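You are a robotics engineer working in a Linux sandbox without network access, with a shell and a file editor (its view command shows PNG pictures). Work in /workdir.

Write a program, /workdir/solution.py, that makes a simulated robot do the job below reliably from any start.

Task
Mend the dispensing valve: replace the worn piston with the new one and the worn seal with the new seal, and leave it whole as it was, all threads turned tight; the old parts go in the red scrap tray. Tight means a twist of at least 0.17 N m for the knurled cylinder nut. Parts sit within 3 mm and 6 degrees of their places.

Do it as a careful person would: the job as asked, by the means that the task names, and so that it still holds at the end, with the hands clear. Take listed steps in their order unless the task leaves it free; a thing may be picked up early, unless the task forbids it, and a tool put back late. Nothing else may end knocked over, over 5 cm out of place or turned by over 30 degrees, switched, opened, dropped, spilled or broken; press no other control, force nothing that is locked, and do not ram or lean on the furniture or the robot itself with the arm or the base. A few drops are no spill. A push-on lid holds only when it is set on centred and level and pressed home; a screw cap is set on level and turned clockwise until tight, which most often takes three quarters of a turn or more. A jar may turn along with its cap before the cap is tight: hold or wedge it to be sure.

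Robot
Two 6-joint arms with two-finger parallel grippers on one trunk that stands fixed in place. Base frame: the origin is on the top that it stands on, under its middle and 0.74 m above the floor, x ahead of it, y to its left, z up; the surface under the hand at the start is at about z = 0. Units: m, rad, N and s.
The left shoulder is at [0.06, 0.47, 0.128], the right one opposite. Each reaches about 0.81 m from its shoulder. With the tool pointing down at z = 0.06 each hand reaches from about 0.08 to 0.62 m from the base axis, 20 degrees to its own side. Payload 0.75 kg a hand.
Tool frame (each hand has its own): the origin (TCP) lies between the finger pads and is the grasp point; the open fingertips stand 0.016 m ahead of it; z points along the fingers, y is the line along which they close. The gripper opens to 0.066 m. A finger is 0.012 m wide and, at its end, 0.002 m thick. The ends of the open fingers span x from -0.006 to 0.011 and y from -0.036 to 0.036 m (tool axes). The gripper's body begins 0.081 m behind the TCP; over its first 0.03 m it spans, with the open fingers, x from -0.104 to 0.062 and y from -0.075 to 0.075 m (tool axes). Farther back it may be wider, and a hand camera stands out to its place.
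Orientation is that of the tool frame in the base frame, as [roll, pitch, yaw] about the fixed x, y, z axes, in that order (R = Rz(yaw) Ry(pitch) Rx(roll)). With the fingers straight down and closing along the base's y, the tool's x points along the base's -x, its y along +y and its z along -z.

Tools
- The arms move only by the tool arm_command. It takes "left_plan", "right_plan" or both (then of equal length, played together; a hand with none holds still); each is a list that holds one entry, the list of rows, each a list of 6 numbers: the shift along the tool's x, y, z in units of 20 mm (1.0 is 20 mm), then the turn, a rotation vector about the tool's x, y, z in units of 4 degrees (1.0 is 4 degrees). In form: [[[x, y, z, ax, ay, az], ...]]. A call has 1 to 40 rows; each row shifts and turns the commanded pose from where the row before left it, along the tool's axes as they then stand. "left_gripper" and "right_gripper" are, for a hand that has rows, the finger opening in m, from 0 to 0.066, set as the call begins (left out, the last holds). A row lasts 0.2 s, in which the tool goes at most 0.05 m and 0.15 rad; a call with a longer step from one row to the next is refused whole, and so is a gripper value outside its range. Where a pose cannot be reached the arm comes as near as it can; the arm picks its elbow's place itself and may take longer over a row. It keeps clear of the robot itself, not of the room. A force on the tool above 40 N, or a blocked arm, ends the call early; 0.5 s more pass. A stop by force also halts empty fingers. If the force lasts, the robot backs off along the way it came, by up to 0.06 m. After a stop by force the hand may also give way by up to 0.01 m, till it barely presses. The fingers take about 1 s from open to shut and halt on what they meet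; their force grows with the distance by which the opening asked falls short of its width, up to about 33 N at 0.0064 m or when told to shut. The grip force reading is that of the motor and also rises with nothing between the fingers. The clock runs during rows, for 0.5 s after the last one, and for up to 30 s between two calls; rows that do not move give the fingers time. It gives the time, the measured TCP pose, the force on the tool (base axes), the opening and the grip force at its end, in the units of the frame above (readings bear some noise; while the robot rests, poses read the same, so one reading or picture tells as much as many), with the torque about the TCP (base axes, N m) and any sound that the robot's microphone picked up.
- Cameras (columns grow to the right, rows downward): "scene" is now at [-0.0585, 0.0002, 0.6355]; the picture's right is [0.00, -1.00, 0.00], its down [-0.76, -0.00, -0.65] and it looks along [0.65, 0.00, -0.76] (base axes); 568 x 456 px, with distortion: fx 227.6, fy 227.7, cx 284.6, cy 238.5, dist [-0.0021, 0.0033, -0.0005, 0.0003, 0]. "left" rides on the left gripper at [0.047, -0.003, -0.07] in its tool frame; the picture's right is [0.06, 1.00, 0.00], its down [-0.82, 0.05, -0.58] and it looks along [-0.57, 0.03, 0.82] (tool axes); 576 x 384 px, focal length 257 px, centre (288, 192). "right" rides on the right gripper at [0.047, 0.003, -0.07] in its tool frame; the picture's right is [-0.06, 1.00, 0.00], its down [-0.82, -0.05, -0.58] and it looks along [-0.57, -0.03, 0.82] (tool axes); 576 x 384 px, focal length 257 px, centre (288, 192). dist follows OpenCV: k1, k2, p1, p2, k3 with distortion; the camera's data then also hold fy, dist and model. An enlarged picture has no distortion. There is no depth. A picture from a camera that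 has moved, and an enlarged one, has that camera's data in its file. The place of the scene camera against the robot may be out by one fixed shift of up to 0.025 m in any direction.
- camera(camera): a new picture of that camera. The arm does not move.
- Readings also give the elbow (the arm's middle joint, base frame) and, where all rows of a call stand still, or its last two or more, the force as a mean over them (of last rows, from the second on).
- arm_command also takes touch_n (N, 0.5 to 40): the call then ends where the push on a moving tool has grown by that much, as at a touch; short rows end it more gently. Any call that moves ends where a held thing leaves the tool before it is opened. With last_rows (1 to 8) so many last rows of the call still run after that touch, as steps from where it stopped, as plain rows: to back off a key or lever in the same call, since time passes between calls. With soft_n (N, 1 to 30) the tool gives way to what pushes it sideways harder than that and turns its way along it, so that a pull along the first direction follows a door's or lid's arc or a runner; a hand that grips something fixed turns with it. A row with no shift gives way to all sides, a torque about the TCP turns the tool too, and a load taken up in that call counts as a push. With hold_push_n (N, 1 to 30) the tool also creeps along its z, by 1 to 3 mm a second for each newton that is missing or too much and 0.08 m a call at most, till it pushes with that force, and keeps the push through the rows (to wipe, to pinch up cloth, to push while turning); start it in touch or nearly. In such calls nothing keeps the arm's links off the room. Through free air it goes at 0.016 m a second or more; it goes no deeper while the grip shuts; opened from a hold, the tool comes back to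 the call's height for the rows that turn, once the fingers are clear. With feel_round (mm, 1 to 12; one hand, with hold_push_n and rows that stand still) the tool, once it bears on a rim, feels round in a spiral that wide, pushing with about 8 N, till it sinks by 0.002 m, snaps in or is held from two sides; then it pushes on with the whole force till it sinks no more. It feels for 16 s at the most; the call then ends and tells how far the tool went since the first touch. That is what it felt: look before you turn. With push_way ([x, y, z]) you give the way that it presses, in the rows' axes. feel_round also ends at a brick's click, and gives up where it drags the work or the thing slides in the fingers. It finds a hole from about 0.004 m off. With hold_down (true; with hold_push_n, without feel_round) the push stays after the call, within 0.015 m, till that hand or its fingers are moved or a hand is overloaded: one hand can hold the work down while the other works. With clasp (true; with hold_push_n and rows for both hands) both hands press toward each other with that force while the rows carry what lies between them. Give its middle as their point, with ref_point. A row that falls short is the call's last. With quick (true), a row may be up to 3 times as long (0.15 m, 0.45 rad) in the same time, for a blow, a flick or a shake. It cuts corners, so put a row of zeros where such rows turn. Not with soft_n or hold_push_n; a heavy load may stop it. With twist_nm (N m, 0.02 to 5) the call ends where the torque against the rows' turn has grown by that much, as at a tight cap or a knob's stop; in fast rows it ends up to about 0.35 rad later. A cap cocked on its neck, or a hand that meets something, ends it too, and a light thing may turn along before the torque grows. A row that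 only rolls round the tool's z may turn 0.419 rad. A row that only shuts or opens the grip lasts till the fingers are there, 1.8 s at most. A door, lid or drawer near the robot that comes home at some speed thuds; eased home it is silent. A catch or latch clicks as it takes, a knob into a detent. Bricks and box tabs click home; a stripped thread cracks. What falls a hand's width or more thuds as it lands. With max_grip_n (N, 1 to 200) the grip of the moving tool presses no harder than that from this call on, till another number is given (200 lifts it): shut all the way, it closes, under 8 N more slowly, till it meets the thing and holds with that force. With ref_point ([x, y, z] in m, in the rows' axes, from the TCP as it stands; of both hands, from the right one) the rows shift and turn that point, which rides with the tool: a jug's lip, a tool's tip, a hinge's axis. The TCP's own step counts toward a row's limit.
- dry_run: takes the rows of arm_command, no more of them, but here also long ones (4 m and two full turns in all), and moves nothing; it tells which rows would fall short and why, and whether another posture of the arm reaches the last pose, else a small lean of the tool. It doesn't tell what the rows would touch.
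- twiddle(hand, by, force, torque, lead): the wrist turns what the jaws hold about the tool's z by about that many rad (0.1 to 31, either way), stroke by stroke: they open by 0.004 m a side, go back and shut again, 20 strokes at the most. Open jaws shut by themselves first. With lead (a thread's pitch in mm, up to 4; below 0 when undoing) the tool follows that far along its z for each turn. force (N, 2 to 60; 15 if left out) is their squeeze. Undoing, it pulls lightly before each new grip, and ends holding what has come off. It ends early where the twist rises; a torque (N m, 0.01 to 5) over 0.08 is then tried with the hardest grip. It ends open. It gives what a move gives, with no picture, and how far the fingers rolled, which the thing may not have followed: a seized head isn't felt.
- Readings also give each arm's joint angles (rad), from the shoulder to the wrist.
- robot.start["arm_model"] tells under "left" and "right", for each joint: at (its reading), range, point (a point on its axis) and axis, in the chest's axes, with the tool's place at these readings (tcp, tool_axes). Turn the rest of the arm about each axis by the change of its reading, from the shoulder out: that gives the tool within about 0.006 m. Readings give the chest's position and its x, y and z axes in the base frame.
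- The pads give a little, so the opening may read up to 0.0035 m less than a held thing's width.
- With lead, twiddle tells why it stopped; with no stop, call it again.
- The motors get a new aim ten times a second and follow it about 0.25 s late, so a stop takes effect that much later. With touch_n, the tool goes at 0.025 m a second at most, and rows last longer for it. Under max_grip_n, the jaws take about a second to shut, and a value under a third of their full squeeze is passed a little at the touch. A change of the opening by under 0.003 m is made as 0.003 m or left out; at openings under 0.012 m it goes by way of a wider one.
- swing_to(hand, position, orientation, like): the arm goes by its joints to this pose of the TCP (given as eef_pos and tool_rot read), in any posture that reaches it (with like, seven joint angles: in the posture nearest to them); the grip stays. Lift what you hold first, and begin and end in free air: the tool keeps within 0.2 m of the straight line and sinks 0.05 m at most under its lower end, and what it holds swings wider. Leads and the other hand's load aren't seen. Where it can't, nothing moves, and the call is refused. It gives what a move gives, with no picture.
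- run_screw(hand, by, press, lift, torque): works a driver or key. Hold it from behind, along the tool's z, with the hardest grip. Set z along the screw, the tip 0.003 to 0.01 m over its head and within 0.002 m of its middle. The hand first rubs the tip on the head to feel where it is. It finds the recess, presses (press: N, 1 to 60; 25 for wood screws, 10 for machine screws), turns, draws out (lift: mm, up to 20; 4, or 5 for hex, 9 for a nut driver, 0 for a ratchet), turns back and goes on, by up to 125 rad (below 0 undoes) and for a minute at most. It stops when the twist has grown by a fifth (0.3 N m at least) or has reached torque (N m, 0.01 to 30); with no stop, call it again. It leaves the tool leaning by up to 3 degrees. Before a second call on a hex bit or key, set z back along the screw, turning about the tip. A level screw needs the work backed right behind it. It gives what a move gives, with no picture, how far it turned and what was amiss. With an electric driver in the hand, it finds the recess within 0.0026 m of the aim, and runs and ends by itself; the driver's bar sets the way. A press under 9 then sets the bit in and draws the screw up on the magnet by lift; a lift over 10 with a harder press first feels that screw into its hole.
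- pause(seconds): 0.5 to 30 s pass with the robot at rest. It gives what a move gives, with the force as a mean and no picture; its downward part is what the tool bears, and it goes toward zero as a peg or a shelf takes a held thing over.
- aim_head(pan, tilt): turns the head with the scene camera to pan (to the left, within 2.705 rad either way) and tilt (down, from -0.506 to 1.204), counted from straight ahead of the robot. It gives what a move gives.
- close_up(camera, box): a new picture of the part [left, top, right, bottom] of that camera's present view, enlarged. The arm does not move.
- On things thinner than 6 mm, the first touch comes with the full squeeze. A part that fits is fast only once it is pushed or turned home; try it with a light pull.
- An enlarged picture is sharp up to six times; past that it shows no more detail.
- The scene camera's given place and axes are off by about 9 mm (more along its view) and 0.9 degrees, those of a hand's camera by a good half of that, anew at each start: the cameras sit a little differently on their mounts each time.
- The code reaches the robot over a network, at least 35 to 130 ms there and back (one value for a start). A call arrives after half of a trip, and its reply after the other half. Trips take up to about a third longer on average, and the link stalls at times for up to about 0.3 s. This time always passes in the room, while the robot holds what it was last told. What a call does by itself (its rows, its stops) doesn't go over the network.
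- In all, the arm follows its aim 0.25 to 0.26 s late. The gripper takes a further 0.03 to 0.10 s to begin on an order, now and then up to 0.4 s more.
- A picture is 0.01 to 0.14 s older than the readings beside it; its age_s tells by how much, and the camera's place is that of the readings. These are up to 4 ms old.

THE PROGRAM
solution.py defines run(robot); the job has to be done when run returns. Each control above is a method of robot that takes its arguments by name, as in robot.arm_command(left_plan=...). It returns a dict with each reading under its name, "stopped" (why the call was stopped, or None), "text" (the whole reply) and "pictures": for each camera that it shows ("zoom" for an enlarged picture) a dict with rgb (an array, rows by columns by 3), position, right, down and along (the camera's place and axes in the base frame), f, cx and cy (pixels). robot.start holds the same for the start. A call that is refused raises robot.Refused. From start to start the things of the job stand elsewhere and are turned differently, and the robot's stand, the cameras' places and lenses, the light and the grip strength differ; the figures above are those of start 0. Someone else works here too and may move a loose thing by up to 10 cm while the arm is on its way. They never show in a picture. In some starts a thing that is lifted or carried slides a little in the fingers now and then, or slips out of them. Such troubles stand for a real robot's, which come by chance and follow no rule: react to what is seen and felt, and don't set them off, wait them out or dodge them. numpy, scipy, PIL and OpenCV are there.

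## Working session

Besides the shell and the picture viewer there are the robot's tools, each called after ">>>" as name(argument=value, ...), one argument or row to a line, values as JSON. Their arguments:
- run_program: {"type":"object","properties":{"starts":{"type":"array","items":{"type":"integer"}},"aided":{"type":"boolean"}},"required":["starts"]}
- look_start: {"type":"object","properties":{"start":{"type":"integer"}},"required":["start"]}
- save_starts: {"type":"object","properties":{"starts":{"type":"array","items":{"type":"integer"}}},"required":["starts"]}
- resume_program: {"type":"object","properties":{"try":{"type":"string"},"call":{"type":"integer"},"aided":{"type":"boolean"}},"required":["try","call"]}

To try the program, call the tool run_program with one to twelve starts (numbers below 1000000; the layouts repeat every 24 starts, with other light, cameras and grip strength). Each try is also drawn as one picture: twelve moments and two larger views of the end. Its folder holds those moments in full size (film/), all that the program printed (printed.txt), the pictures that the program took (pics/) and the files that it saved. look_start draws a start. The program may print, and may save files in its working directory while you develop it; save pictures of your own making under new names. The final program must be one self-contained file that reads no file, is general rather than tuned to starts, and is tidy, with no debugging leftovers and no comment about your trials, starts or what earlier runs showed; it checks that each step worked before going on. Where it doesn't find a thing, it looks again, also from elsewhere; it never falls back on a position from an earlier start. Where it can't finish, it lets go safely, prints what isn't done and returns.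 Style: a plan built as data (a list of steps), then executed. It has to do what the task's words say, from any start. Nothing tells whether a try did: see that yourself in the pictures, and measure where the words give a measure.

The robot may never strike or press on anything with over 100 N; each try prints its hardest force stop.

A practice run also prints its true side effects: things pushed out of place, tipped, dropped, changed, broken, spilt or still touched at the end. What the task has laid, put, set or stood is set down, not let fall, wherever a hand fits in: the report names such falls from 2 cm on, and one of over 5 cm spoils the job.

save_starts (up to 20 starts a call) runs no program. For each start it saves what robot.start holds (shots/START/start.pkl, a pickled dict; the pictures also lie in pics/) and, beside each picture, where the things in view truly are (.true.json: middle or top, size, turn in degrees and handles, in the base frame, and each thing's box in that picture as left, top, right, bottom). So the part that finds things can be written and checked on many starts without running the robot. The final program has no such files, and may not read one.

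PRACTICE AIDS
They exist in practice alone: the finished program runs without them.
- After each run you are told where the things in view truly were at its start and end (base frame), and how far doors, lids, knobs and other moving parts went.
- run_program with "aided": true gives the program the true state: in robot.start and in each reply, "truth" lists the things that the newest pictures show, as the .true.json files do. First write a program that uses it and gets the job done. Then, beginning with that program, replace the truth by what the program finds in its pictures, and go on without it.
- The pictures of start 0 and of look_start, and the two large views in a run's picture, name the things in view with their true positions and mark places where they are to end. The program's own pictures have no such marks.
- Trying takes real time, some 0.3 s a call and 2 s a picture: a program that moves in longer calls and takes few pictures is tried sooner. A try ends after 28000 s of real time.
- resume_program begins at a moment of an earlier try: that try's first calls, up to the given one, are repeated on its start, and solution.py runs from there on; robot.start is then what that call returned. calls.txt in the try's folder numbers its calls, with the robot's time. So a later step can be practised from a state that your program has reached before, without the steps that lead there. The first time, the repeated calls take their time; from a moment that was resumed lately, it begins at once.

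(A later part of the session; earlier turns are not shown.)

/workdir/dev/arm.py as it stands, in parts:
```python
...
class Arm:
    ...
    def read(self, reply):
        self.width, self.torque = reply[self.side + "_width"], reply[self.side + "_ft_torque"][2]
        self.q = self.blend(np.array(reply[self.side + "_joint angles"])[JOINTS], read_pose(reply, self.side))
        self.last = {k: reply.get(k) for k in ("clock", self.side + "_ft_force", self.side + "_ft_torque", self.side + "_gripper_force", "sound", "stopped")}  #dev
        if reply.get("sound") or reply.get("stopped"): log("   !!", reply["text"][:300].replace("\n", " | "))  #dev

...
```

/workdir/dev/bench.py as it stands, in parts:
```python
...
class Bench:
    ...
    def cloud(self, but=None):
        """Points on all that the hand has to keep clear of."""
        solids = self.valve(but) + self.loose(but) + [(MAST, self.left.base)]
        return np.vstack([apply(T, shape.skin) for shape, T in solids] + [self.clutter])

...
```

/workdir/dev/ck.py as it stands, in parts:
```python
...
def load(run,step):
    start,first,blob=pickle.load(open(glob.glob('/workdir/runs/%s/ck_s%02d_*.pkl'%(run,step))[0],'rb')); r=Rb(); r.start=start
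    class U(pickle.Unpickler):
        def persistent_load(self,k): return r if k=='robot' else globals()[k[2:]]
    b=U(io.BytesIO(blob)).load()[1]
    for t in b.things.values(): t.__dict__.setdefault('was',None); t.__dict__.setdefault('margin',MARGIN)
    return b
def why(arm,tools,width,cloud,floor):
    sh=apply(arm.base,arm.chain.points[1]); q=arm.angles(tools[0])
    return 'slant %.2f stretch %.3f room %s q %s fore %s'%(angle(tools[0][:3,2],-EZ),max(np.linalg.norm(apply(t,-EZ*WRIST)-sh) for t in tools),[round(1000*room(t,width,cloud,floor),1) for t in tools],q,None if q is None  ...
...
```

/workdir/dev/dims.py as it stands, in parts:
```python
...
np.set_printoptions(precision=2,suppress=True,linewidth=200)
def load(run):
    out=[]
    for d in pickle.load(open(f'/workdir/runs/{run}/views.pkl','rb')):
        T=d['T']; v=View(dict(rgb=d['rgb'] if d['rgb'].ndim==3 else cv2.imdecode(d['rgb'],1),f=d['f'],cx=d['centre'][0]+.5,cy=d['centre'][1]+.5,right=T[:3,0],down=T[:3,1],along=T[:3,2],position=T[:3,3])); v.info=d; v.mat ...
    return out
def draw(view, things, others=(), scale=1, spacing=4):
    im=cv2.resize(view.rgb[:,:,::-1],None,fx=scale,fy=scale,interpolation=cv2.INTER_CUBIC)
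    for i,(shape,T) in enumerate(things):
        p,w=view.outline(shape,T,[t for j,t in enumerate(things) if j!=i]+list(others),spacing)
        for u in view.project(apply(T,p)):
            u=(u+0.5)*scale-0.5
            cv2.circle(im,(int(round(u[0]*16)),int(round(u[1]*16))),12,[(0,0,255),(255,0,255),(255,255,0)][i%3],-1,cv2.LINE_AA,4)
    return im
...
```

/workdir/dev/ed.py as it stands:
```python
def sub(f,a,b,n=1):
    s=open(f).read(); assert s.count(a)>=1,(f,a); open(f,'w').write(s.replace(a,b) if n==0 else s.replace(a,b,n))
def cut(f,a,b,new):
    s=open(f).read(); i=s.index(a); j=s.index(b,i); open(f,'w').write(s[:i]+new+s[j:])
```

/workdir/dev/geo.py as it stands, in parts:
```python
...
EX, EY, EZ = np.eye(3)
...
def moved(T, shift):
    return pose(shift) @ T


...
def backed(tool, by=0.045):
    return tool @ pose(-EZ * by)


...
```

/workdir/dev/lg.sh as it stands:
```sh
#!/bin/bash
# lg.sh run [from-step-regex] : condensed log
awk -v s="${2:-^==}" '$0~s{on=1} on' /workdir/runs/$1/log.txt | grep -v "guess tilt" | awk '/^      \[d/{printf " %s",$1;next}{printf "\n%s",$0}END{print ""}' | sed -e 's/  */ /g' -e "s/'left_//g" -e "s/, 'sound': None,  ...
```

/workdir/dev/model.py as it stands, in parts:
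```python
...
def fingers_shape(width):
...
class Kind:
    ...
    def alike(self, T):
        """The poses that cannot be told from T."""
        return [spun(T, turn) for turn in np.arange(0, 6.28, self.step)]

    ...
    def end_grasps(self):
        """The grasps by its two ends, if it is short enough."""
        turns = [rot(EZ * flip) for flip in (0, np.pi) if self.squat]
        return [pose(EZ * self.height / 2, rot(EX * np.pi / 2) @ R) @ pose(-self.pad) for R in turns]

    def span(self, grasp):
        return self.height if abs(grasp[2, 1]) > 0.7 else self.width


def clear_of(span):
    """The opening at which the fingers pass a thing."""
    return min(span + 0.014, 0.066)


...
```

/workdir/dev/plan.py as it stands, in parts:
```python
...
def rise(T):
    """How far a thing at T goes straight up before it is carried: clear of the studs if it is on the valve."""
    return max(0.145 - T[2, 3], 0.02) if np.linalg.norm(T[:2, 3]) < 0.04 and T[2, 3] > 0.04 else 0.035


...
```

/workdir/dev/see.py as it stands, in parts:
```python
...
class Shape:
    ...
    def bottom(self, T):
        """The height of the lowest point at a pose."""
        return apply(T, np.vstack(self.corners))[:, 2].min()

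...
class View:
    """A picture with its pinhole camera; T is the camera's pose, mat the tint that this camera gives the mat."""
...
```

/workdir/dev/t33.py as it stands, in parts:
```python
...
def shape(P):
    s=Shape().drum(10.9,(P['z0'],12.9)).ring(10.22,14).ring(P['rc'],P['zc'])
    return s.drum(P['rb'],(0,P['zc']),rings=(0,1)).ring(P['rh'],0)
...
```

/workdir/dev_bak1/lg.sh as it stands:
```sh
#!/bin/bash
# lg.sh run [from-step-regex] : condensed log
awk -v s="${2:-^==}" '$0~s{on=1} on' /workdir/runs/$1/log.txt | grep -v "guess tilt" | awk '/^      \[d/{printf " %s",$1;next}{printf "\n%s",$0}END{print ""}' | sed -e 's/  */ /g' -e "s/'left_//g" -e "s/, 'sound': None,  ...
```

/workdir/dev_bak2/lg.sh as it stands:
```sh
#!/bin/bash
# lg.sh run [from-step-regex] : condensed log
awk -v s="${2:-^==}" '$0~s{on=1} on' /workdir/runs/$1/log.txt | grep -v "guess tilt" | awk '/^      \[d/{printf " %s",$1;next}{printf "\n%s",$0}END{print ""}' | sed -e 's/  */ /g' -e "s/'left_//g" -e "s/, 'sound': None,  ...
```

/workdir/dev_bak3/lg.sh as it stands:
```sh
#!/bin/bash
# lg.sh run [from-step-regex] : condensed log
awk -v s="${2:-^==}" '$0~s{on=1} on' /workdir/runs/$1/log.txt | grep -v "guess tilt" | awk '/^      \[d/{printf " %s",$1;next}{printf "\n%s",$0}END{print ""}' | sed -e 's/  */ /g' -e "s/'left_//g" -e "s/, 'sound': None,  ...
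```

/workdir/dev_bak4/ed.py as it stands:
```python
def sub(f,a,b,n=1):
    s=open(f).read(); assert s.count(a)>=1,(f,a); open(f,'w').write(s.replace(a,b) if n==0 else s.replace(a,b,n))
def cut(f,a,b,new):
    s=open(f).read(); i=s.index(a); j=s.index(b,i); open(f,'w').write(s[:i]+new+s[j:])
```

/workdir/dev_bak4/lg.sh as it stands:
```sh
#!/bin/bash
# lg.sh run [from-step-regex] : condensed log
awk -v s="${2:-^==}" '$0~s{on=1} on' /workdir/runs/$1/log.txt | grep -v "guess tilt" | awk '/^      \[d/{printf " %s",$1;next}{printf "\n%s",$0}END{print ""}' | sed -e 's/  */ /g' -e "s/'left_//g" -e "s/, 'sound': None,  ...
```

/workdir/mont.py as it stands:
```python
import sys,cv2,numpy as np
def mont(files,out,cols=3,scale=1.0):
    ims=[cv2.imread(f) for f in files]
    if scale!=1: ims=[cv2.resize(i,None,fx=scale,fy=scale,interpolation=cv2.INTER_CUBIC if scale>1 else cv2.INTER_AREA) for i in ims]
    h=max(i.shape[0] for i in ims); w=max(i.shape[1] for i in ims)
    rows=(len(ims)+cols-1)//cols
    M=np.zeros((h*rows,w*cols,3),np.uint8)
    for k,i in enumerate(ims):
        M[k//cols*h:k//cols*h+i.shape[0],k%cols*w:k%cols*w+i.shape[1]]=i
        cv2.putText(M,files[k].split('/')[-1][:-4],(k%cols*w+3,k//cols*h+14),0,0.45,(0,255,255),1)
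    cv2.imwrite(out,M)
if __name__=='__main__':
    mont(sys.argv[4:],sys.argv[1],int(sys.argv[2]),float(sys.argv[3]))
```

>>> run_program(
  starts=[139,140,141,142],
)

```text
start 139: the program ran to its end; ended at 1107 s after 626 calls; force stops 0; side effects: none; picture: runs/043_start139/film.png
truly, at the start (base frame, m): new seal middle [0.278, -0.044, 0.011], turned 94.0 degrees; new piston middle [0.295, -0.123, 0.029], turned -11.0 degrees; blue air cylinder middle [0.25, 0.1, 0.098], turned -90.0 degrees; knurled cylinder nut middle [0.25, 0.129, 0.131], turned -90.0 degrees; knurled cylinder nut middle [0.25, 0.071, 0.131], turned -90.0 degrees; scrap top [0.25, 0.365, 0.004], turned -90.0 degrees; manifold bar middle [0.222, -0.55, 0.035], turned -90.0 degrees; knurled coil nut middle [0.385, -0.416, 0.007], turned -90.0 degrees; blue valve coil middle [0.293, -0.335, 0.016], turned -90.0 degrees; knurled coil nut middle [0.385, -0.358, 0.007], turned -90.0 degrees; black valve coil middle [0.201, -0.335, 0.016], turned -90.0 degrees; valve island leaflet middle [0.559, -0.55, 0.133], turned -90.0 degrees; red scrap tray middle [0.25, 0.365, 0.014], turned -90.0 degrees; black valve coil middle [0.293, -0.273, 0.016], turned -90.0 degrees; knurled coil nut middle [0.385, -0.3, 0.007], turned -90.0 degrees; blue valve coil middle [0.201, -0.273, 0.016], turned -90.0 degrees
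truly, at the end (base frame, m): blue air cylinder middle [0.25, 0.1, 0.098], turned -90.0 degrees; knurled cylinder nut middle [0.25, 0.129, 0.131], turned 24.0 degrees; knurled cylinder nut middle [0.25, 0.071, 0.131], turned -82.0 degrees; worn piston middle [0.256, 0.376, 0.017], turned -147.0 degrees; worn seal middle [0.21, 0.362, 0.015], turned 0.0 degrees; scrap top [0.25, 0.365, 0.004], turned -90.0 degrees; manifold bar middle [0.222, -0.55, 0.035], turned -90.0 degrees; knurled coil nut middle [0.385, -0.416, 0.007], turned -90.0 degrees; blue valve coil middle [0.293, -0.335, 0.016], turned -90.0 degrees; red scrap tray middle [0.25, 0.365, 0.014], turned -90.0 degrees; knurled coil nut middle [0.385, -0.358, 0.007], turned -90.0 degrees; black valve coil middle [0.201, -0.335, 0.016], turned -90.0 degrees; valve island leaflet middle [0.559, -0.55, 0.133], turned -90.0 degrees; black valve coil middle [0.293, -0.273, 0.016], turned -90.0 degrees; knurled coil nut middle [0.385, -0.3, 0.007], turned -90.0 degrees; blue valve coil middle [0.201, -0.273, 0.016], turned -90.0 degrees
Trouble: the new piston is not where it was.
The valve is mended.

start 140: the program ran to its end; ended at 1139 s after 631 calls; force stops 0; side effects: none; picture: runs/043_start140/film.png
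truly, at the start (base frame, m): new seal middle [0.14, 0.063, 0.011], turned 96.0 degrees; new piston middle [0.264, 0.19, 0.025], turned -148.0 degrees; blue air cylinder middle [0.3, 0.05, 0.098], turned -90.0 degrees; knurled cylinder nut middle [0.3, 0.079, 0.131], turned -90.0 degrees; knurled cylinder nut middle [0.3, 0.021, 0.131], turned -90.0 degrees; scrap top [0.3, 0.315, 0.004], turned -90.0 degrees; red scrap tray middle [0.3, 0.315, 0.014], turned -90.0 degrees; black valve coil middle [0.251, -0.385, 0.016], turned -90.0 degrees; blue valve coil middle [0.343, -0.385, 0.016], turned -90.0 degrees; manifold bar middle [0.272, -0.6, 0.035], turned -90.0 degrees; knurled coil nut middle [0.435, -0.466, 0.007], turned -90.0 degrees; blue valve coil middle [0.251, -0.323, 0.016], turned -90.0 degrees; black valve coil middle [0.343, -0.323, 0.016], turned -90.0 degrees; knurled coil nut middle [0.435, -0.408, 0.007], turned -90.0 degrees; valve leaflet middle [0.609, 0.211, 0.133], turned -88.0 degrees; knurled coil nut middle [0.435, -0.35, 0.007], turned -90.0 degrees
truly, at the end (base frame, m): blue air cylinder middle [0.3, 0.05, 0.098], turned -90.0 degrees; knurled cylinder nut middle [0.3, 0.079, 0.131], turned -153.0 degrees; knurled cylinder nut middle [0.3, 0.021, 0.131], turned -110.0 degrees; worn piston middle [0.298, 0.304, 0.017], turned 47.0 degrees; worn seal middle [0.337, 0.316, 0.015], turned 0.0 degrees; scrap top [0.301, 0.314, 0.004], turned -90.0 degrees; black valve coil middle [0.251, -0.385, 0.016], turned -90.0 degrees; blue valve coil middle [0.343, -0.385, 0.016], turned -90.0 degrees; manifold bar middle [0.272, -0.6, 0.035], turned -90.0 degrees; blue valve coil middle [0.251, -0.323, 0.016], turned -90.0 degrees; black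 valve coil middle [0.343, -0.323, 0.016], turned -90.0 degrees; knurled coil nut middle [0.435, -0.466, 0.007], turned -90.0 degrees; knurled coil nut middle [0.435, -0.408, 0.007], turned -90.0 degrees; red scrap tray middle [0.301, 0.314, 0.014], turned -90.0 degrees; knurled coil nut middle [0.435, -0.35, 0.007], turned -90.0 degrees; valve island leaflet middle [0.609, -0.6, 0.133], turned -90.0 degrees
The valve is mended.

start 141: the program ran to its end; ended at 1246 s after 657 calls; force stops 0; side effects: none; picture: runs/043_start141/film.png
truly, at the start (base frame, m): new seal middle [0.414, 0.118, 0.011], turned 157.0 degrees; new piston middle [0.331, -0.149, 0.029], turned 60.0 degrees; blue air cylinder middle [0.3, 0.05, 0.098], turned -90.0 degrees; knurled cylinder nut middle [0.3, 0.079, 0.131], turned -90.0 degrees; knurled cylinder nut middle [0.3, 0.021, 0.131], turned -90.0 degrees; scrap top [0.3, 0.315, 0.004], turned -90.0 degrees; red scrap tray middle [0.3, 0.315, 0.014], turned -90.0 degrees; black valve coil middle [0.251, -0.385, 0.016], turned -90.0 degrees; blue valve coil middle [0.343, -0.385, 0.016], turned -90.0 degrees; manifold bar middle [0.272, -0.6, 0.035], turned -90.0 degrees; knurled coil nut middle [0.435, -0.466, 0.007], turned -90.0 degrees; blue valve coil middle [0.251, -0.323, 0.016], turned -90.0 degrees; black valve coil middle [0.343, -0.323, 0.016], turned -90.0 degrees; knurled coil nut middle [0.435, -0.408, 0.007], turned -90.0 degrees; knurled coil nut middle [0.435, -0.35, 0.007], turned -90.0 degrees; valve leaflet middle [0.599, 0.181, 0.133], turned -92.0 degrees
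truly, at the end (base frame, m): blue air cylinder middle [0.3, 0.051, 0.098], turned -90.0 degrees; knurled cylinder nut middle [0.3, 0.079, 0.131], turned 26.0 degrees; knurled cylinder nut middle [0.3, 0.021, 0.131], turned 12.0 degrees; worn piston middle [0.299, 0.304, 0.017], turned 48.0 degrees; worn seal middle [0.338, 0.316, 0.015], turned 0.0 degrees; scrap top [0.3, 0.315, 0.004], turned -90.0 degrees; black valve coil middle [0.251, -0.385, 0.016], turned -90.0 degrees; blue valve coil middle [0.343, -0.385, 0.016], turned -90.0 degrees; manifold bar middle [0.272, -0.6, 0.035], turned -90.0 degrees; knurled coil nut middle [0.435, -0.466, 0.007], turned -90.0 degrees; blue valve coil middle [0.251, -0.323, 0.016], turned -90.0 degrees; black valve coil middle [0.343, -0.323, 0.016], turned -90.0 degrees; red scrap tray middle [0.3, 0.315, 0.014], turned -90.0 degrees; knurled coil nut middle [0.435, -0.408, 0.007], turned -90.0 degrees; knurled coil nut middle [0.435, -0.35, 0.007], turned -90.0 degrees; valve island leaflet middle [0.609, -0.6, 0.133], turned -90.0 degrees
Trouble: the new piston is not where it was.
The valve is mended.

start 142: the program ran to its end; ended at 1085 s after 629 calls; force stops 0; side effects: none; picture: runs/043_start142/film.png
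truly, at the start (base frame, m): new seal middle [0.327, -0.091, 0.011], turned -140.0 degrees; new piston middle [0.331, -0.043, 0.029], turned -96.0 degrees; blue air cylinder middle [0.3, 0.1, 0.098], turned -90.0 degrees; knurled cylinder nut middle [0.3, 0.129, 0.131], turned -90.0 degrees; knurled cylinder nut middle [0.3, 0.071, 0.131], turned -90.0 degrees; scrap top [0.3, 0.365, 0.004], turned -90.0 degrees; red scrap tray middle [0.3, 0.365, 0.014], turned -90.0 degrees; manifold bar middle [0.272, -0.55, 0.035], turned -90.0 degrees; black valve coil middle [0.251, -0.335, 0.016], turned -90.0 degrees; blue valve coil middle [0.343, -0.335, 0.016], turned -90.0 degrees; knurled coil nut middle [0.435, -0.416, 0.007], turned -90.0 degrees; knurled coil nut middle [0.435, -0.358, 0.007], turned -90.0 degrees; blue valve coil middle [0.251, -0.273, 0.016], turned -90.0 degrees; black valve coil middle [0.343, -0.273, 0.016], turned -90.0 degrees; valve leaflet middle [0.611, 0.123, 0.133], turned -90.0 degrees; knurled coil nut middle [0.435, -0.3, 0.007], turned -90.0 degrees
truly, at the end (base frame, m): blue air cylinder middle [0.3, 0.1, 0.098], turned -90.0 degrees; knurled cylinder nut middle [0.3, 0.129, 0.131], turned 17.0 degrees; knurled cylinder nut middle [0.3, 0.071, 0.131], turned 8.0 degrees; worn piston middle [0.293, 0.377, 0.017], turned -66.0 degrees; worn seal middle [0.341, 0.365, 0.015], turned 0.0 degrees; scrap top [0.3, 0.365, 0.004], turned -90.0 degrees; manifold bar middle [0.272, -0.55, 0.035], turned -90.0 degrees; red scrap tray middle [0.3, 0.365, 0.014], turned -90.0 degrees; black valve coil middle [0.251, -0.335, 0.016], turned -90.0 degrees; blue valve coil middle [0.343, -0.335, 0.016], turned -90.0 degrees; knurled coil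 nut middle [0.435, -0.416, 0.007], turned -90.0 degrees; knurled coil nut middle [0.435, -0.358, 0.007], turned -90.0 degrees; blue valve coil middle [0.251, -0.273, 0.016], turned -90.0 degrees; black valve coil middle [0.343, -0.273, 0.016], turned -90.0 degrees; knurled coil nut middle [0.435, -0.3, 0.007], turned -90.0 degrees; valve island leaflet middle [0.609, -0.55, 0.133], turned -90.0 degrees
The valve is mended.
```

```bash
cd /workdir; grep -n "#dev\|log(\|keep(" solution.py; cmp solution.py solution_v2.py && echo same; R=runs/042_start138; Q=runs/042_start137; python3 mont.py pics/a.png 3 0.8 $R/d147_* $R/d149_* $Q/d124_* $Q/d166_* $Q/d199_* runs/042_start138/film/$(ls runs/042_start138/film | tail -1)
```

```text
207:    logs = np.log(rgb + 10.0)
same
```

View /workdir/pics/a.png

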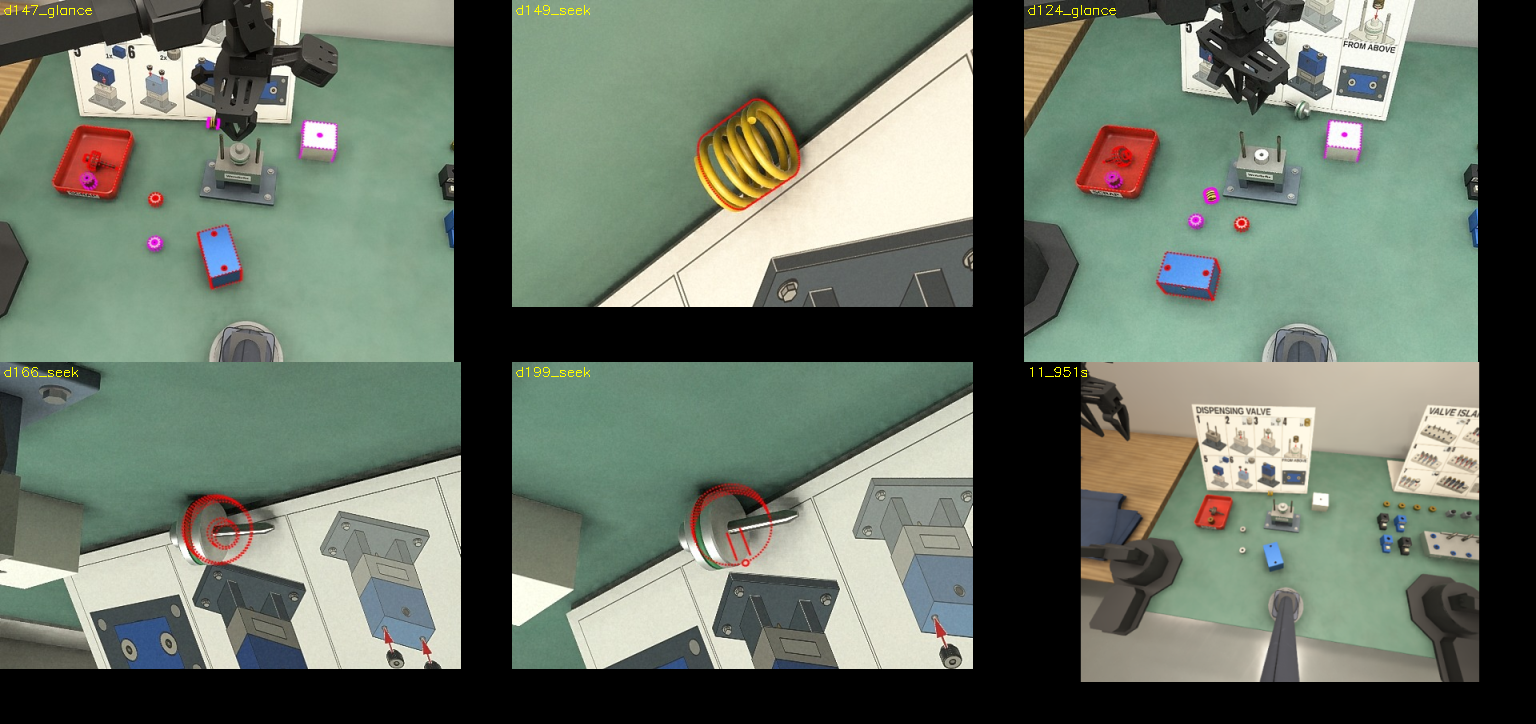

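```bash
cd /workdir/runs; ls -d 0[23][0-9]_* 04*_* | wc -l; for f in 02[5-9]_*/log.txt 03*/log.txt 04*/log.txt; do awk -v f=${f%/*} '/^== /{s=$2} /INDUCED/{ind=NR} /TROUBLE.*(held thing left|not held as)/{ if (NR-ind>6) print f, "step",s, substr($0,11,60)}' $f; done; grep -l "held thing left\|not held as" 043*/printed.txt
```

```text
77
031_start48 step 14 the left arm was stopped: stopped in row 9 (left hand): the 
031_start54 step 5 the left arm was stopped: stopped in row 6 (left hand): the 
036_start91 step 9 the left arm was stopped: stopped in row 8 (left hand): the 
036_start93 step 11 the left arm was stopped: stopped in row 7 (left hand): the 
037_start102 step 5 the left arm was stopped: stopped in row 9 (left hand): the 
037_start107 step 5 the left arm was stopped: stopped in row 7 (left hand): the 
037_start107 step 5 the left arm was stopped: stopped in row 7 (left hand): the 
037_start107 step 6 the left arm was stopped: stopped in row 11 (left hand): the
038_start120 step 8 the left arm was stopped: stopped in row 13 (left hand): the
038_start125 step 6 the cylinder is not held as it should be | call 219
038_start125 step 6 the cylinder is not held as it should be | call 222
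038_start125 step 6 the cylinder is not held as it should be | call 225
038_start125 step 6 the cylinder is not held as it should be | call 228
038_start125 step 6 the cylinder is not held as it should be | call 231
038_start125 step 6 the cylinder is not held as it should be | call 234
038_start125 step 6 the cylinder is not held as it should be | call 237
038_start125 step 6 the cylinder is not held as it should be | call 240
038_start125 step 6 the cylinder is not held as it should be | call 243
038_start125 step 6 the cylinder is not held as it should be | call 246
038_start125 step 6 the cylinder is not held as it should be | call 249
039_start128 step 8 the left arm was stopped: stopped in row 11 (left hand): the
040_start130 step 11 the left arm was stopped: stopped in row 7 (left hand): the 
042_start136 step 5 the left arm was stopped: stopped in row 10 (left hand): the
```

```bash
cd /workdir/dev; cat > t38.py <<'E'
from ck import *
b=load('042_start138',12); th=b.things['spring']; k=th.kind
print(th.middle*1000, th.T[:3,2]); cloud=b.cloud(th)
near=cloud[np.linalg.norm((cloud-th.middle)[:,:2],axis=1)<0.035]; print(len(near),np.round((near-th.middle)[np.argsort(np.linalg.norm((near-th.middle)[:,:2],axis=1))][:3]*1000))
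for arm in b.arms:
  for g in k.end_grasps():
    for T in k.alike(th.T):
        tool=T@g
        if tool[2,2]>-0.5: continue
        w=clear_of(k.span(g)); tips=fingers_shape(round(w,3)).bottom(tool)
        print(arm.side[0],tool[:3,2],'tips %.1f'%(1000*(tips-k.shape.bottom(T))),why(arm,[tool,backed(tool),moved(tool,EZ*rise(T))],w,cloud,tips-0.0005)[:130]) if arm is b.left else 0
E
python3 t38.py
```

```text
[123.27  67.99  10.12] [0.06 1.   0.01]
38 [[14. 23. 20.]
 [14. 23. 10.]
 [14. 23. -0.]]
l [ 0.86 -0.05 -0.5 ] tips 1.5 slant 1.05 stretch 0.388 room [np.float64(-18.8), np.float64(-19.1), np.float64(-13.0)] q [ 1.05  0.53  1.96 -1.63  0.84  2.41] fo
l [ 0.71 -0.04 -0.71] tips 1.4 slant 0.79 stretch 0.412 room [np.float64(-13.2), np.float64(-18.3), np.float64(-9.9)] q [ 0.98  0.47  1.87 -1.17  0.67  1.92] for
l [ 0.5  -0.02 -0.87] tips 1.9 slant 0.52 stretch 0.446 room [np.float64(-7.8), np.float64(-3.5), np.float64(7.4)] q [ 0.9   0.47  1.72 -0.6   0.7   1.34] fore (
l [ 0.26 -0.01 -0.97] tips 3.0 slant 0.26 stretch 0.485 room [np.float64(-14.7), np.float64(5.2), np.float64(-3.8)] q [ 0.82  0.53  1.53 -0.2   0.91  0.94] fore 
l [ 0.    0.01 -1.  ] tips 4.6 slant 0.01 stretch 0.528 room [np.float64(-17.3), np.float64(-15.5), np.float64(-15.5)] q [0.75 0.65 1.3  0.04 1.21 0.73] fore (np
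l [-0.26  0.02 -0.97] tips 3.8 slant 0.26 stretch 0.577 room [np.float64(-26.8), np.float64(-20.6), np.float64(-16.5)] q [0.68 0.82 1.   0.19 1.54 0.65] fore (np
l [-0.5   0.03 -0.87] tips 3.3 slant 0.52 stretch 0.622 room [np.float64(-46.9), np.float64(-43.9), np.float64(-47.9)] q [0.63 1.09 0.55 0.33 1.94 0.66] fore (np
l [-0.71  0.05 -0.71] tips 3.4 slant 0.79 stretch 0.661 room [np.float64(-16.4), np.float64(-15.1), np.float64(-25.7)] q None fore None
l [ 0.86 -0.05 -0.5 ] tips 4.0 slant 1.05 stretch 0.387 room [np.float64(-42.0), np.float64(-19.5), np.float64(-16.7)] q [ 1.06  0.54  1.96 -1.64  0.84 -0.72] fo
l [ 0.71 -0.04 -0.71] tips 3.4 slant 0.79 stretch 0.410 room [np.float64(-16.7), np.float64(-18.5), np.float64(-9.9)] q [ 0.99  0.47  1.88 -1.19  0.67 -1.2 ] for
l [ 0.5  -0.02 -0.87] tips 3.3 slant 0.52 stretch 0.443 room [np.float64(-9.4), np.float64(-4.1), np.float64(3.4)] q [ 0.91  0.47  1.74 -0.61  0.69 -1.79] fore (
l [ 0.26 -0.01 -0.97] tips 3.8 slant 0.26 stretch 0.482 room [np.float64(-5.1), np.float64(14.6), np.float64(5.5)] q [ 0.83  0.52  1.55 -0.2   0.9  -2.2 ] fore (
l [ 0.    0.01 -1.  ] tips 4.6 slant 0.01 stretch 0.525 room [np.float64(-19.5), np.float64(-5.3), np.float64(-7.5)] q [ 0.75  0.64  1.32  0.03  1.2  -2.4 ] fore
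l [-0.26  0.02 -0.97] tips 3.0 slant 0.26 stretch 0.574 room [np.float64(-24.7), np.float64(-16.7), np.float64(-16.5)] q [ 0.69  0.8   1.02  0.19  1.53 -2.49] fo
l [-0.5   0.03 -0.87] tips 1.9 slant 0.52 stretch 0.619 room [np.float64(-49.8), np.float64(-47.1), np.float64(-46.7)] q [ 0.64  1.06  0.6   0.33  1.92 -2.48] fo
l [-0.71  0.05 -0.71] tips 1.4 slant 0.79 stretch 0.659 room [np.float64(-17.1), np.float64(-14.6), np.float64(-26.1)] q None fore None
```

```bash
cd /workdir/runs; for r in 031_start48 031_start54 036_start91 036_start93 037_start102 037_start107 038_start120 039_start128 040_start130 042_start136; do grep -v '\[d\|guess\|amiss' $r/log.txt | awk -v r=$r '/!! stopped.*held thing|!!.*held thing left/{match($0,/left_eef_pos[^]]*]/); print r, "| before:", substr(p,1,48), "|", substr($0,RSTART+13,RLENGTH-13); n=0; w=1} {if($0!~/TROUBLE|!!/)p=$0} w&&/(seek|sight|measure).*(sure|share) (0\.[5-9]|1)/{print "      then", substr($0,1,70); w=0}'; done
```

```text
(no output)
```

```bash
cd /workdir/runs; for r in 031_start48 031_start54 036_start91 036_start93 037_start102 037_start107 038_start120 039_start128 040_start130 042_start136; do grep -v '\[d\|guess\|amiss' $r/log.txt | awk -v r=$r '/TROUBLE.*held thing/{print r, "| before:", substr(pp,1,40), "|", substr(p,1,0); w=1} {if($0!~/TROUBLE|!!/)pp=$0} w&&/(seek|sight|measure).*(sure|share) (0\.[5-9]|1)/{print "      then", substr($0,1,70); w=0}'; done; grep -m1 "!!" 036_start91/log.txt | cut -c1-300
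```

```text
031_start48 | before:    measure right nut share 0.95 n 237 [  | 
      then    seek right nut [169.81  40.81   8.  ] sure 0.61
031_start54 | before:    stroke: height 5.4 pulled 3.2 | 
      then    measure right nut share 0.88 n 338 [ 0.2   1.49  4.58 24.42 -6.68  
036_start91 | before:     move t 434 miss [-0.18 -1.38 -0.1    | 
      then    measure worn seal share 0.84 n 329 [-0.64  1.2   8.38 70.27  2.15  
036_start93 | before:    measure new piston share 0.80 n 452 [ | 
      then    measure new piston share 0.96 n 534 [-0.14  0.12  0.12 -7.31  6.28 
037_start102 | before:     move t 254 miss [ -0.04   0.09 -17.9 | 
      then    measure right nut share 0.92 n 329 [ 0.02  1.76  4.71 16.47  8.99  
037_start107 | before:    stroke: height 7.4 pulled 6.9 | 
      then    measure right nut share 0.89 n 335 [-0.13  1.78  6.17 16.16  6.04 -
037_start107 | before:     move t 288 miss [-0.56  0.84  1.16 - | 
      then    measure right nut share 0.89 n 317 [-0.16  0.05  0.07 18.22  4.29 -
037_start107 | before:    measure cylinder share 0.95 n 215 [ - | 
      then    seek cylinder [132.06  76.75  25.  ] sure 0.99
038_start120 | before:     move t 390 miss [ 0.02  0.07  1.06 - | 
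      then    measure worn piston share 0.80 n 433 [  0.64   1.89  25.88 -27.47  
039_start128 | before:     move t 403 miss [-1.05  0.15  0.8  - | 
040_start130 | before:    measure new piston share 0.85 n 440 [ | 
      then    seek new piston [ 46.74 -85.58  25.  ] sure 0.73
042_start136 | before:    measure right nut share 0.96 n 238 [  | 
      then    measure cylinder share 0.93 n 225 [ 0.02  0.04 -0.05 -0.27 -2.16 -0
   !! out of step [  3.38 -10.24   4.62  24.37  14.74 -17.05] [  8.01  -8.89 -10.69 -16.74  -4.33  30.75]
```

```bash
cd /workdir; python3 - <<'E'
import json,glob
for s in (18,0,5):
    for f in glob.glob(f'shots/{s}/pics/*scene.true.json'):
        d=json.load(open(f)); d=d if isinstance(d,list) else d.get('things',d)
        for t in d:
            if 'valve leaflet' in str(t.get('name')): print(s,{k:v for k,v in t.items() if k!='name'})
E
cd dev; W=125 ./lg.sh 042_start136 '^== 14' | grep -v "tray amiss\|seek.*sure -\|seek.*sure 0.[0-3]\| move " | head -48
```

```text
18 {'centre': [0.524, 0.186, 0.133], 'size': [0.42, 0.193, 0.265], 'yaw': -85.0, 'tilt': 0, 'foot_top_z': [0.0, 0.265], 'box': [150, 56, 335, 188]}
0 {'centre': [0.616, 0.097, 0.133], 'size': [0.42, 0.193, 0.265], 'yaw': -90.0, 'tilt': 0, 'foot_top_z': [0.0, 0.265], 'box': [187, 140, 315, 228]}
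5 {'centre': [0.55, 0.152, 0.133], 'size': [0.42, 0.193, 0.265], 'yaw': -90.0, 'tilt': 0, 'foot_top_z': [0.0, 0.265], 'box': [172, 31, 348, 171]}

== 14 screw the right nut tight call 658 t 1189 [d309]
 travel t 1195 miss [ -1.11 0.96 8.74 -21.27 -5.96 1.78] q [ 1.14 -0.23 1.95 -0.07 0.99 -0.02]
 TROUBLE the right nut cannot be got at | call 673 [d321]
 travel t 1234 miss [-0.39 -2.63 -2.33 12.14 3.2 -0.28] q [ 1.14 -0.22 2. -0.07 0.93 -0.02]
 travel t 1250 miss [ -1.77 1.38 3.7 7.28 -24.93 0.84] q [-0.28 -0.42 2.17 0.42 1.55 -1.83]
 seek right nut [ 85.52 101.83 8. ] sure 0.76 [d350]
 travel t 1260 miss [ -5.66 0.5 -11.48 14.26 25.39 2.51] q [ 0.76 0.39 1.58 -0.06 1.22 0.21]
 sight right nut sure 0.49 [-6.34 5.37 15.32] [d351]
 TROUBLE the right nut is not where it was | call 725 [d362]
 travel t 1299 miss [ 2.67 -2.36 2.28 -3.52 -3.68 -0.14] q [ 0.77 -0.46 2.2 -0.07 0.96 -0.01]
 seek right nut [-23.83 -74. 8. ] sure 0.43 [d390]
 travel t 1313 miss [-0.6 1.52 -4.64 3.25 10.21 1.79] q [-0.28 -0.42 2.17 0.42 1.55 -1.83]
 seek right nut [ 85.03 101.22 8. ] sure 0.75 [d396]
 travel t 1322 miss [-1.34 -1.08 -2.63 3.64 14.58 1.12] q [ 0.76 0.39 1.58 -0.06 1.22 0.21]
 sight right nut sure 0.00 [2.77 6.95 4.74] [d397]
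 TROUBLE the right nut is not where it was | call 782 [d408]
 travel t 1363 miss [ 0.71 -2.69 3.84 -7.58 -0.12 2.2 ] q [ 0.77 -0.46 2.2 -0.07 0.96 -0.01]
 travel t 1378 miss [-1.37 0. -6.34 3.95 11.29 2.07] q [-0.28 -0.42 2.17 0.42 1.55 -1.83]
 seek right nut [85.16 99.25 8. ] sure 0.74 [d442]
 travel t 1387 miss [-2.36 0.89 -4.19 1.43 14.15 6.38] q [ 0.76 0.39 1.57 -0.06 1.22 0.21]
 sight right nut sure 0.00 [d443]
 TROUBLE the right nut is not where it was | call 839 [d454]
 travel t 1428 miss [ 1.08 -0.44 3.39 -2.87 -5.37 0.79] q [ 0.77 -0.46 2.2 -0.07 0.96 -0.01]
 seek right nut [-23.83 -74. 8. ] sure 0.43 [d482]
 travel t 1444 miss [ 0.42 3.38 -5.19 0.74 3.14 5.72] q [-0.28 -0.42 2.17 0.42 1.55 -1.83]
 seek right nut [ 85.18 100.9 8. ] sure 0.72 [d488]
 travel t 1453 miss [-3.36 -1.12 -3.66 3.89 12.86 4.56] q [ 0.76 0.39 1.58 -0.06 1.22 0.21]
 sight right nut sure 0.56 [-6.59 5.41 15.46] [d489]
 TROUBLE the right nut is not where it was | call 885 [d490]
 travel t 1466 miss [ 1.63 -1.75 1.96 -5.81 -2.68 -0.56] q [ 1.01 0.19 2. -0.72 0.81 -1.74]
 sight right nut sure 0.66 [-0.43 0.41 0.36] [d491]
 measure right nut share 0.70 n 186 [ 0.55 0.17 -0.8 -6.35 8.12 0.02] [d492]
 measure right nut share 0.65 n 218 [-1.79 -0.15 -0.28 -2.19 51.63 -0.31] [d493]
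 !! INDUCED DROP right nut [ 75.9 118.79 96.1 ] tilt 174
 TROUBLE induced | call 899 [d494]
 gone: left nut
 seek left nut [ 9.68 163.19 8. ] sure 0.40 [d497]
 seek left nut [ 9.17 164.33 8. ] sure 0.42 [d504]
 seek right nut [ 10.47 163.55 8. ] sure 0.42 [d506]
 seek right nut [ 9.17 164.33 8. ] sure 0.44 [d514]
 seek left nut [117.84 234.69 8. ] sure 0.58 [d516]
 seek left nut [117.33 234. 8. ] sure 0.57 [d521]
 travel t 1535 miss [ 1.78 -0.08 2.67 -1.46 0.83 3.47] q [ 0.77 -0.47 2.21 -0.07 0.97 -0.01]
 travel t 1550 miss [-0.03 0.56 -3.52 5.49 8.77 -1.56] q [-0.28 -0.42 2.17 0.42 1.55 -1.83]
 seek right nut [129.64 224.05 8. ] sure 0.72 [d549]
 travel t 1561 miss [-2.4 0.47 -2.3 -4.09 9.82 4.96] q [ 0.79 0.2 1.99 -0.73 0.97 -1.45]
 sight right nut sure 0.41 [-3.29 -2.21 -3.41] [d550]
```

```bash
cd /workdir; R=runs/042_start136; python3 mont.py pics/a.png 3 0.8 $R/d309_* $R/d350_* $R/d351_* $R/d390_* $R/d491_* $R/d494_*; cd dev;  W=125 ./lg.sh 042_start136 '^== 4' | grep -E "^== |nut.*sure 0.[4-9]|nut.*sure 1|INDUCED.*nut|gone" | cut -c1-70 | head -40
```

```text
== 4 take off the left nut call 42 t 59 [d021]
 !! INDUCED DROP left nut [ 81.03 110.07 96.32] tilt 6
 seek left nut [ 76.04 124.58 8. ] sure 0.71 [d034]
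== 5 take off the right nut call 102 t 176 [d035]
 seek right nut [-15.38 -60.86 8. ] sure 0.46 [d067]
 seek right nut [-16.5 -61.17 8. ] sure 0.49 [d069]
== 6 take off the cylinder call 199 t 333 [d074]
== 7 take off the spring call 220 t 379 [d082]
== 8 put the worn piston in the tray call 238 t 408 [d089]
== 9 put the worn seal in the tray call 332 t 587 [d143]
== 10 fit the new seal call 354 t 619 [d154]
== 11 fit the new piston call 568 t 983 [d283]
== 12 fit the spring call 611 t 1086 [d295]
== 13 fit the cylinder call 628 t 1115 [d301]
== 14 screw the right nut tight call 658 t 1189 [d309]
 seek right nut [ 85.52 101.83 8. ] sure 0.76 [d350]
 sight right nut sure 0.49 [-6.34 5.37 15.32] [d351]
 seek right nut [-23.83 -74. 8. ] sure 0.43 [d390]
 seek right nut [ 85.03 101.22 8. ] sure 0.75 [d396]
 seek right nut [85.16 99.25 8. ] sure 0.74 [d442]
 seek right nut [-23.83 -74. 8. ] sure 0.43 [d482]
 seek right nut [ 85.18 100.9 8. ] sure 0.72 [d488]
 sight right nut sure 0.56 [-6.59 5.41 15.46] [d489]
 sight right nut sure 0.66 [-0.43 0.41 0.36] [d491]
 !! INDUCED DROP right nut [ 75.9 118.79 96.1 ] tilt 174
 gone: left nut
 seek left nut [ 9.68 163.19 8. ] sure 0.40 [d497]
 seek left nut [ 9.17 164.33 8. ] sure 0.42 [d504]
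 seek right nut [ 10.47 163.55 8. ] sure 0.42 [d506]
 seek right nut [ 9.17 164.33 8. ] sure 0.44 [d514]
 seek left nut [117.84 234.69 8. ] sure 0.58 [d516]
 seek left nut [117.33 234. 8. ] sure 0.57 [d521]
 seek right nut [129.64 224.05 8. ] sure 0.72 [d549]
 sight right nut sure 0.41 [-3.29 -2.21 -3.41] [d550]
 seek right nut [ 89.4 187.72 8. ] sure 0.49 [d564]
```

View /workdir/pics/a.png

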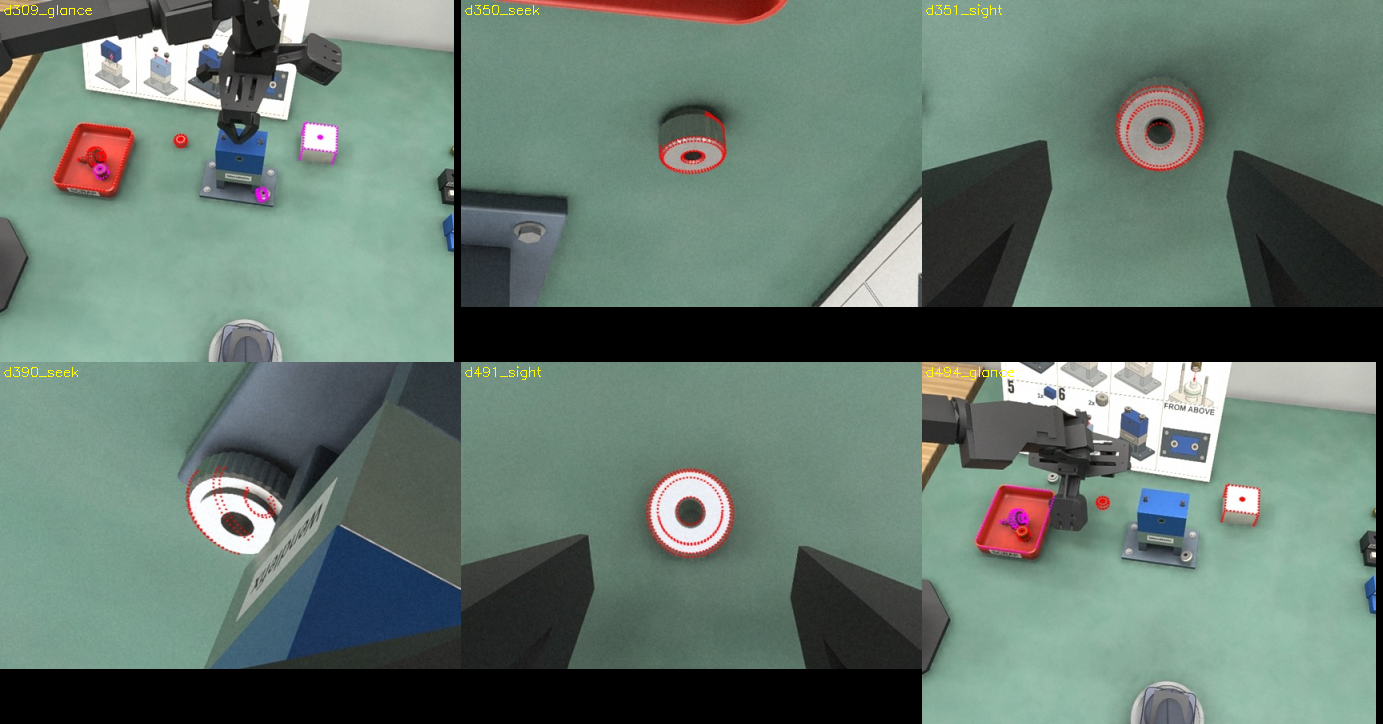

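```bash
cd /workdir/dev; cat > t39.py <<'E'
import builtins,re,sys,time
builtins.log=lambda *a:0; builtins.keep=lambda *a,**k:0
from dims import *
from bench import *
ims=[]
for run,ns in (('042_start137',(124,)),('042_start136',(309,)),('041_start132',(88,))):
    A=load(run); g=[i for i,v in enumerate(A) if v.info['tag']=='glance']; ref=A[g[0]]
    for n in ns:
        v=A[n-1]; assert v.info['tag']=='glance',v.info['tag']
        d=np.linalg.norm(cv2.GaussianBlur(v.smooth-ref.smooth,(0,0),1),axis=-1)
        l=np.abs(np.log(v.smooth+10)-np.log(ref.smooth+10)).max(-1)
        print(run,g[0],np.percentile(d,[25,50,75]),v.smooth.mean(),ref.smooth.mean())
        ims.append(np.vstack([v.rgb[60:330,100:480,::-1],cv2.cvtColor(np.uint8(np.clip(d*4,0,255)),cv2.COLOR_GRAY2BGR)[60:330,100:480]]))
cv2.imwrite('../pics/a.png',cv2.resize(np.hstack(ims),None,fx=1.3,fy=1.3))
E
python3 t39.py
```

```text
bash: 13613 Killed                     python3 t39.py
```

View /workdir/pics/a.png

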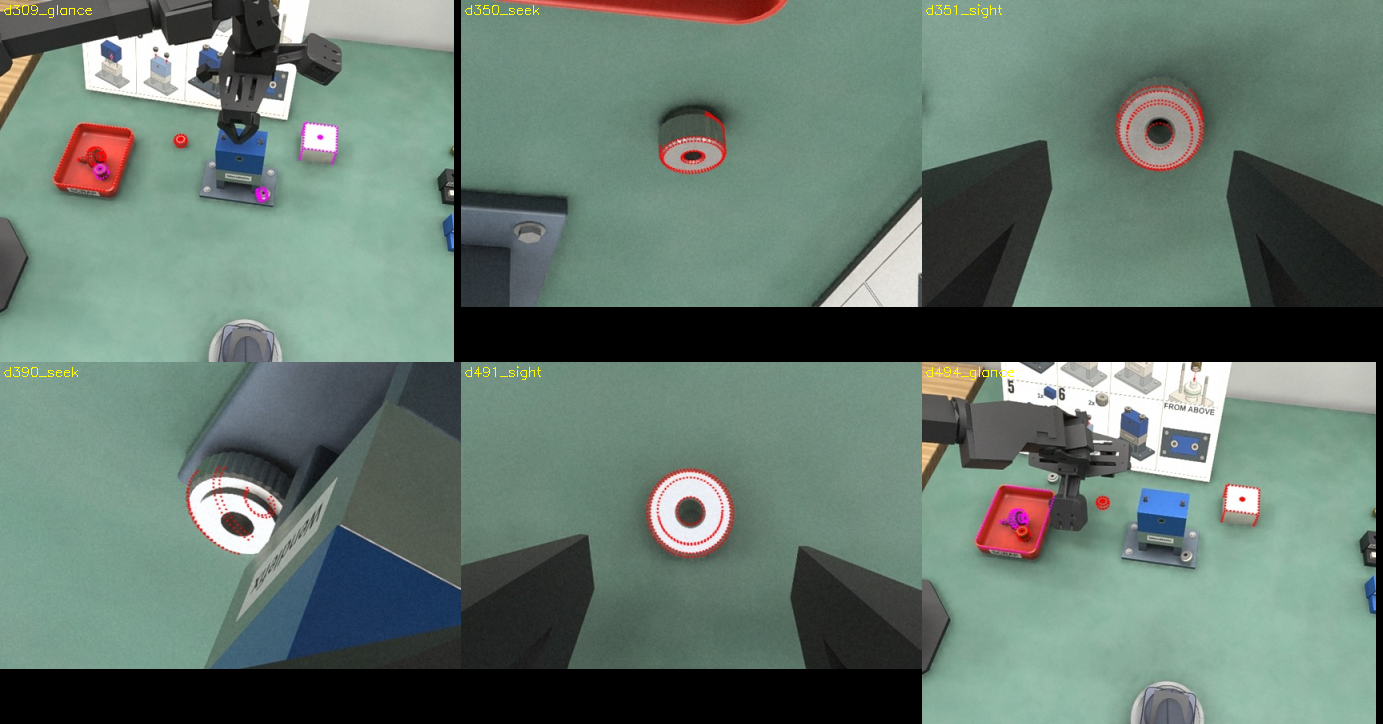

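```bash
cd /workdir/dev; python3 - <<'E'
from ed import *
s=open('dims.py').read(); a=s.index('def load(run):'); b=s.index('def draw(')
s=s[:a]+'''class load:
    def __init__(self,run): self.raw=pickle.load(open(f'/workdir/runs/{run}/views.pkl','rb')); self.tags=[d['tag'] for d in self.raw]
    def __len__(self): return len(self.raw)
    def __getitem__(self,k):
        d=self.raw[k]; T=d['T']; v=View(dict(rgb=d['rgb'] if d['rgb'].ndim==3 else cv2.imdecode(d['rgb'],1),f=d['f'],cx=d['centre'][0]+.5,cy=d['centre'][1]+.5,right=T[:3,0],down=T[:3,1],along=T[:3,2],position=T[:3,3])); v.info=d; v.mat=d.get('mat'); return v
'''+s[b:]
open('dims.py','w').write(s)
sub('t39.py',"g=[i for i,v in enumerate(A) if v.info['tag']=='glance']","g=[A.tags.index('glance')]")
E
python3 t39.py
```

```text
042_start137 1 [26.94 37.12 42.6 ] 135.50226 126.61011
042_start136 1 [ 3.6   6.25 15.98] 143.60034 159.80205
041_start132 1 [5.23 7.01 9.47] 144.92606 147.39236
```

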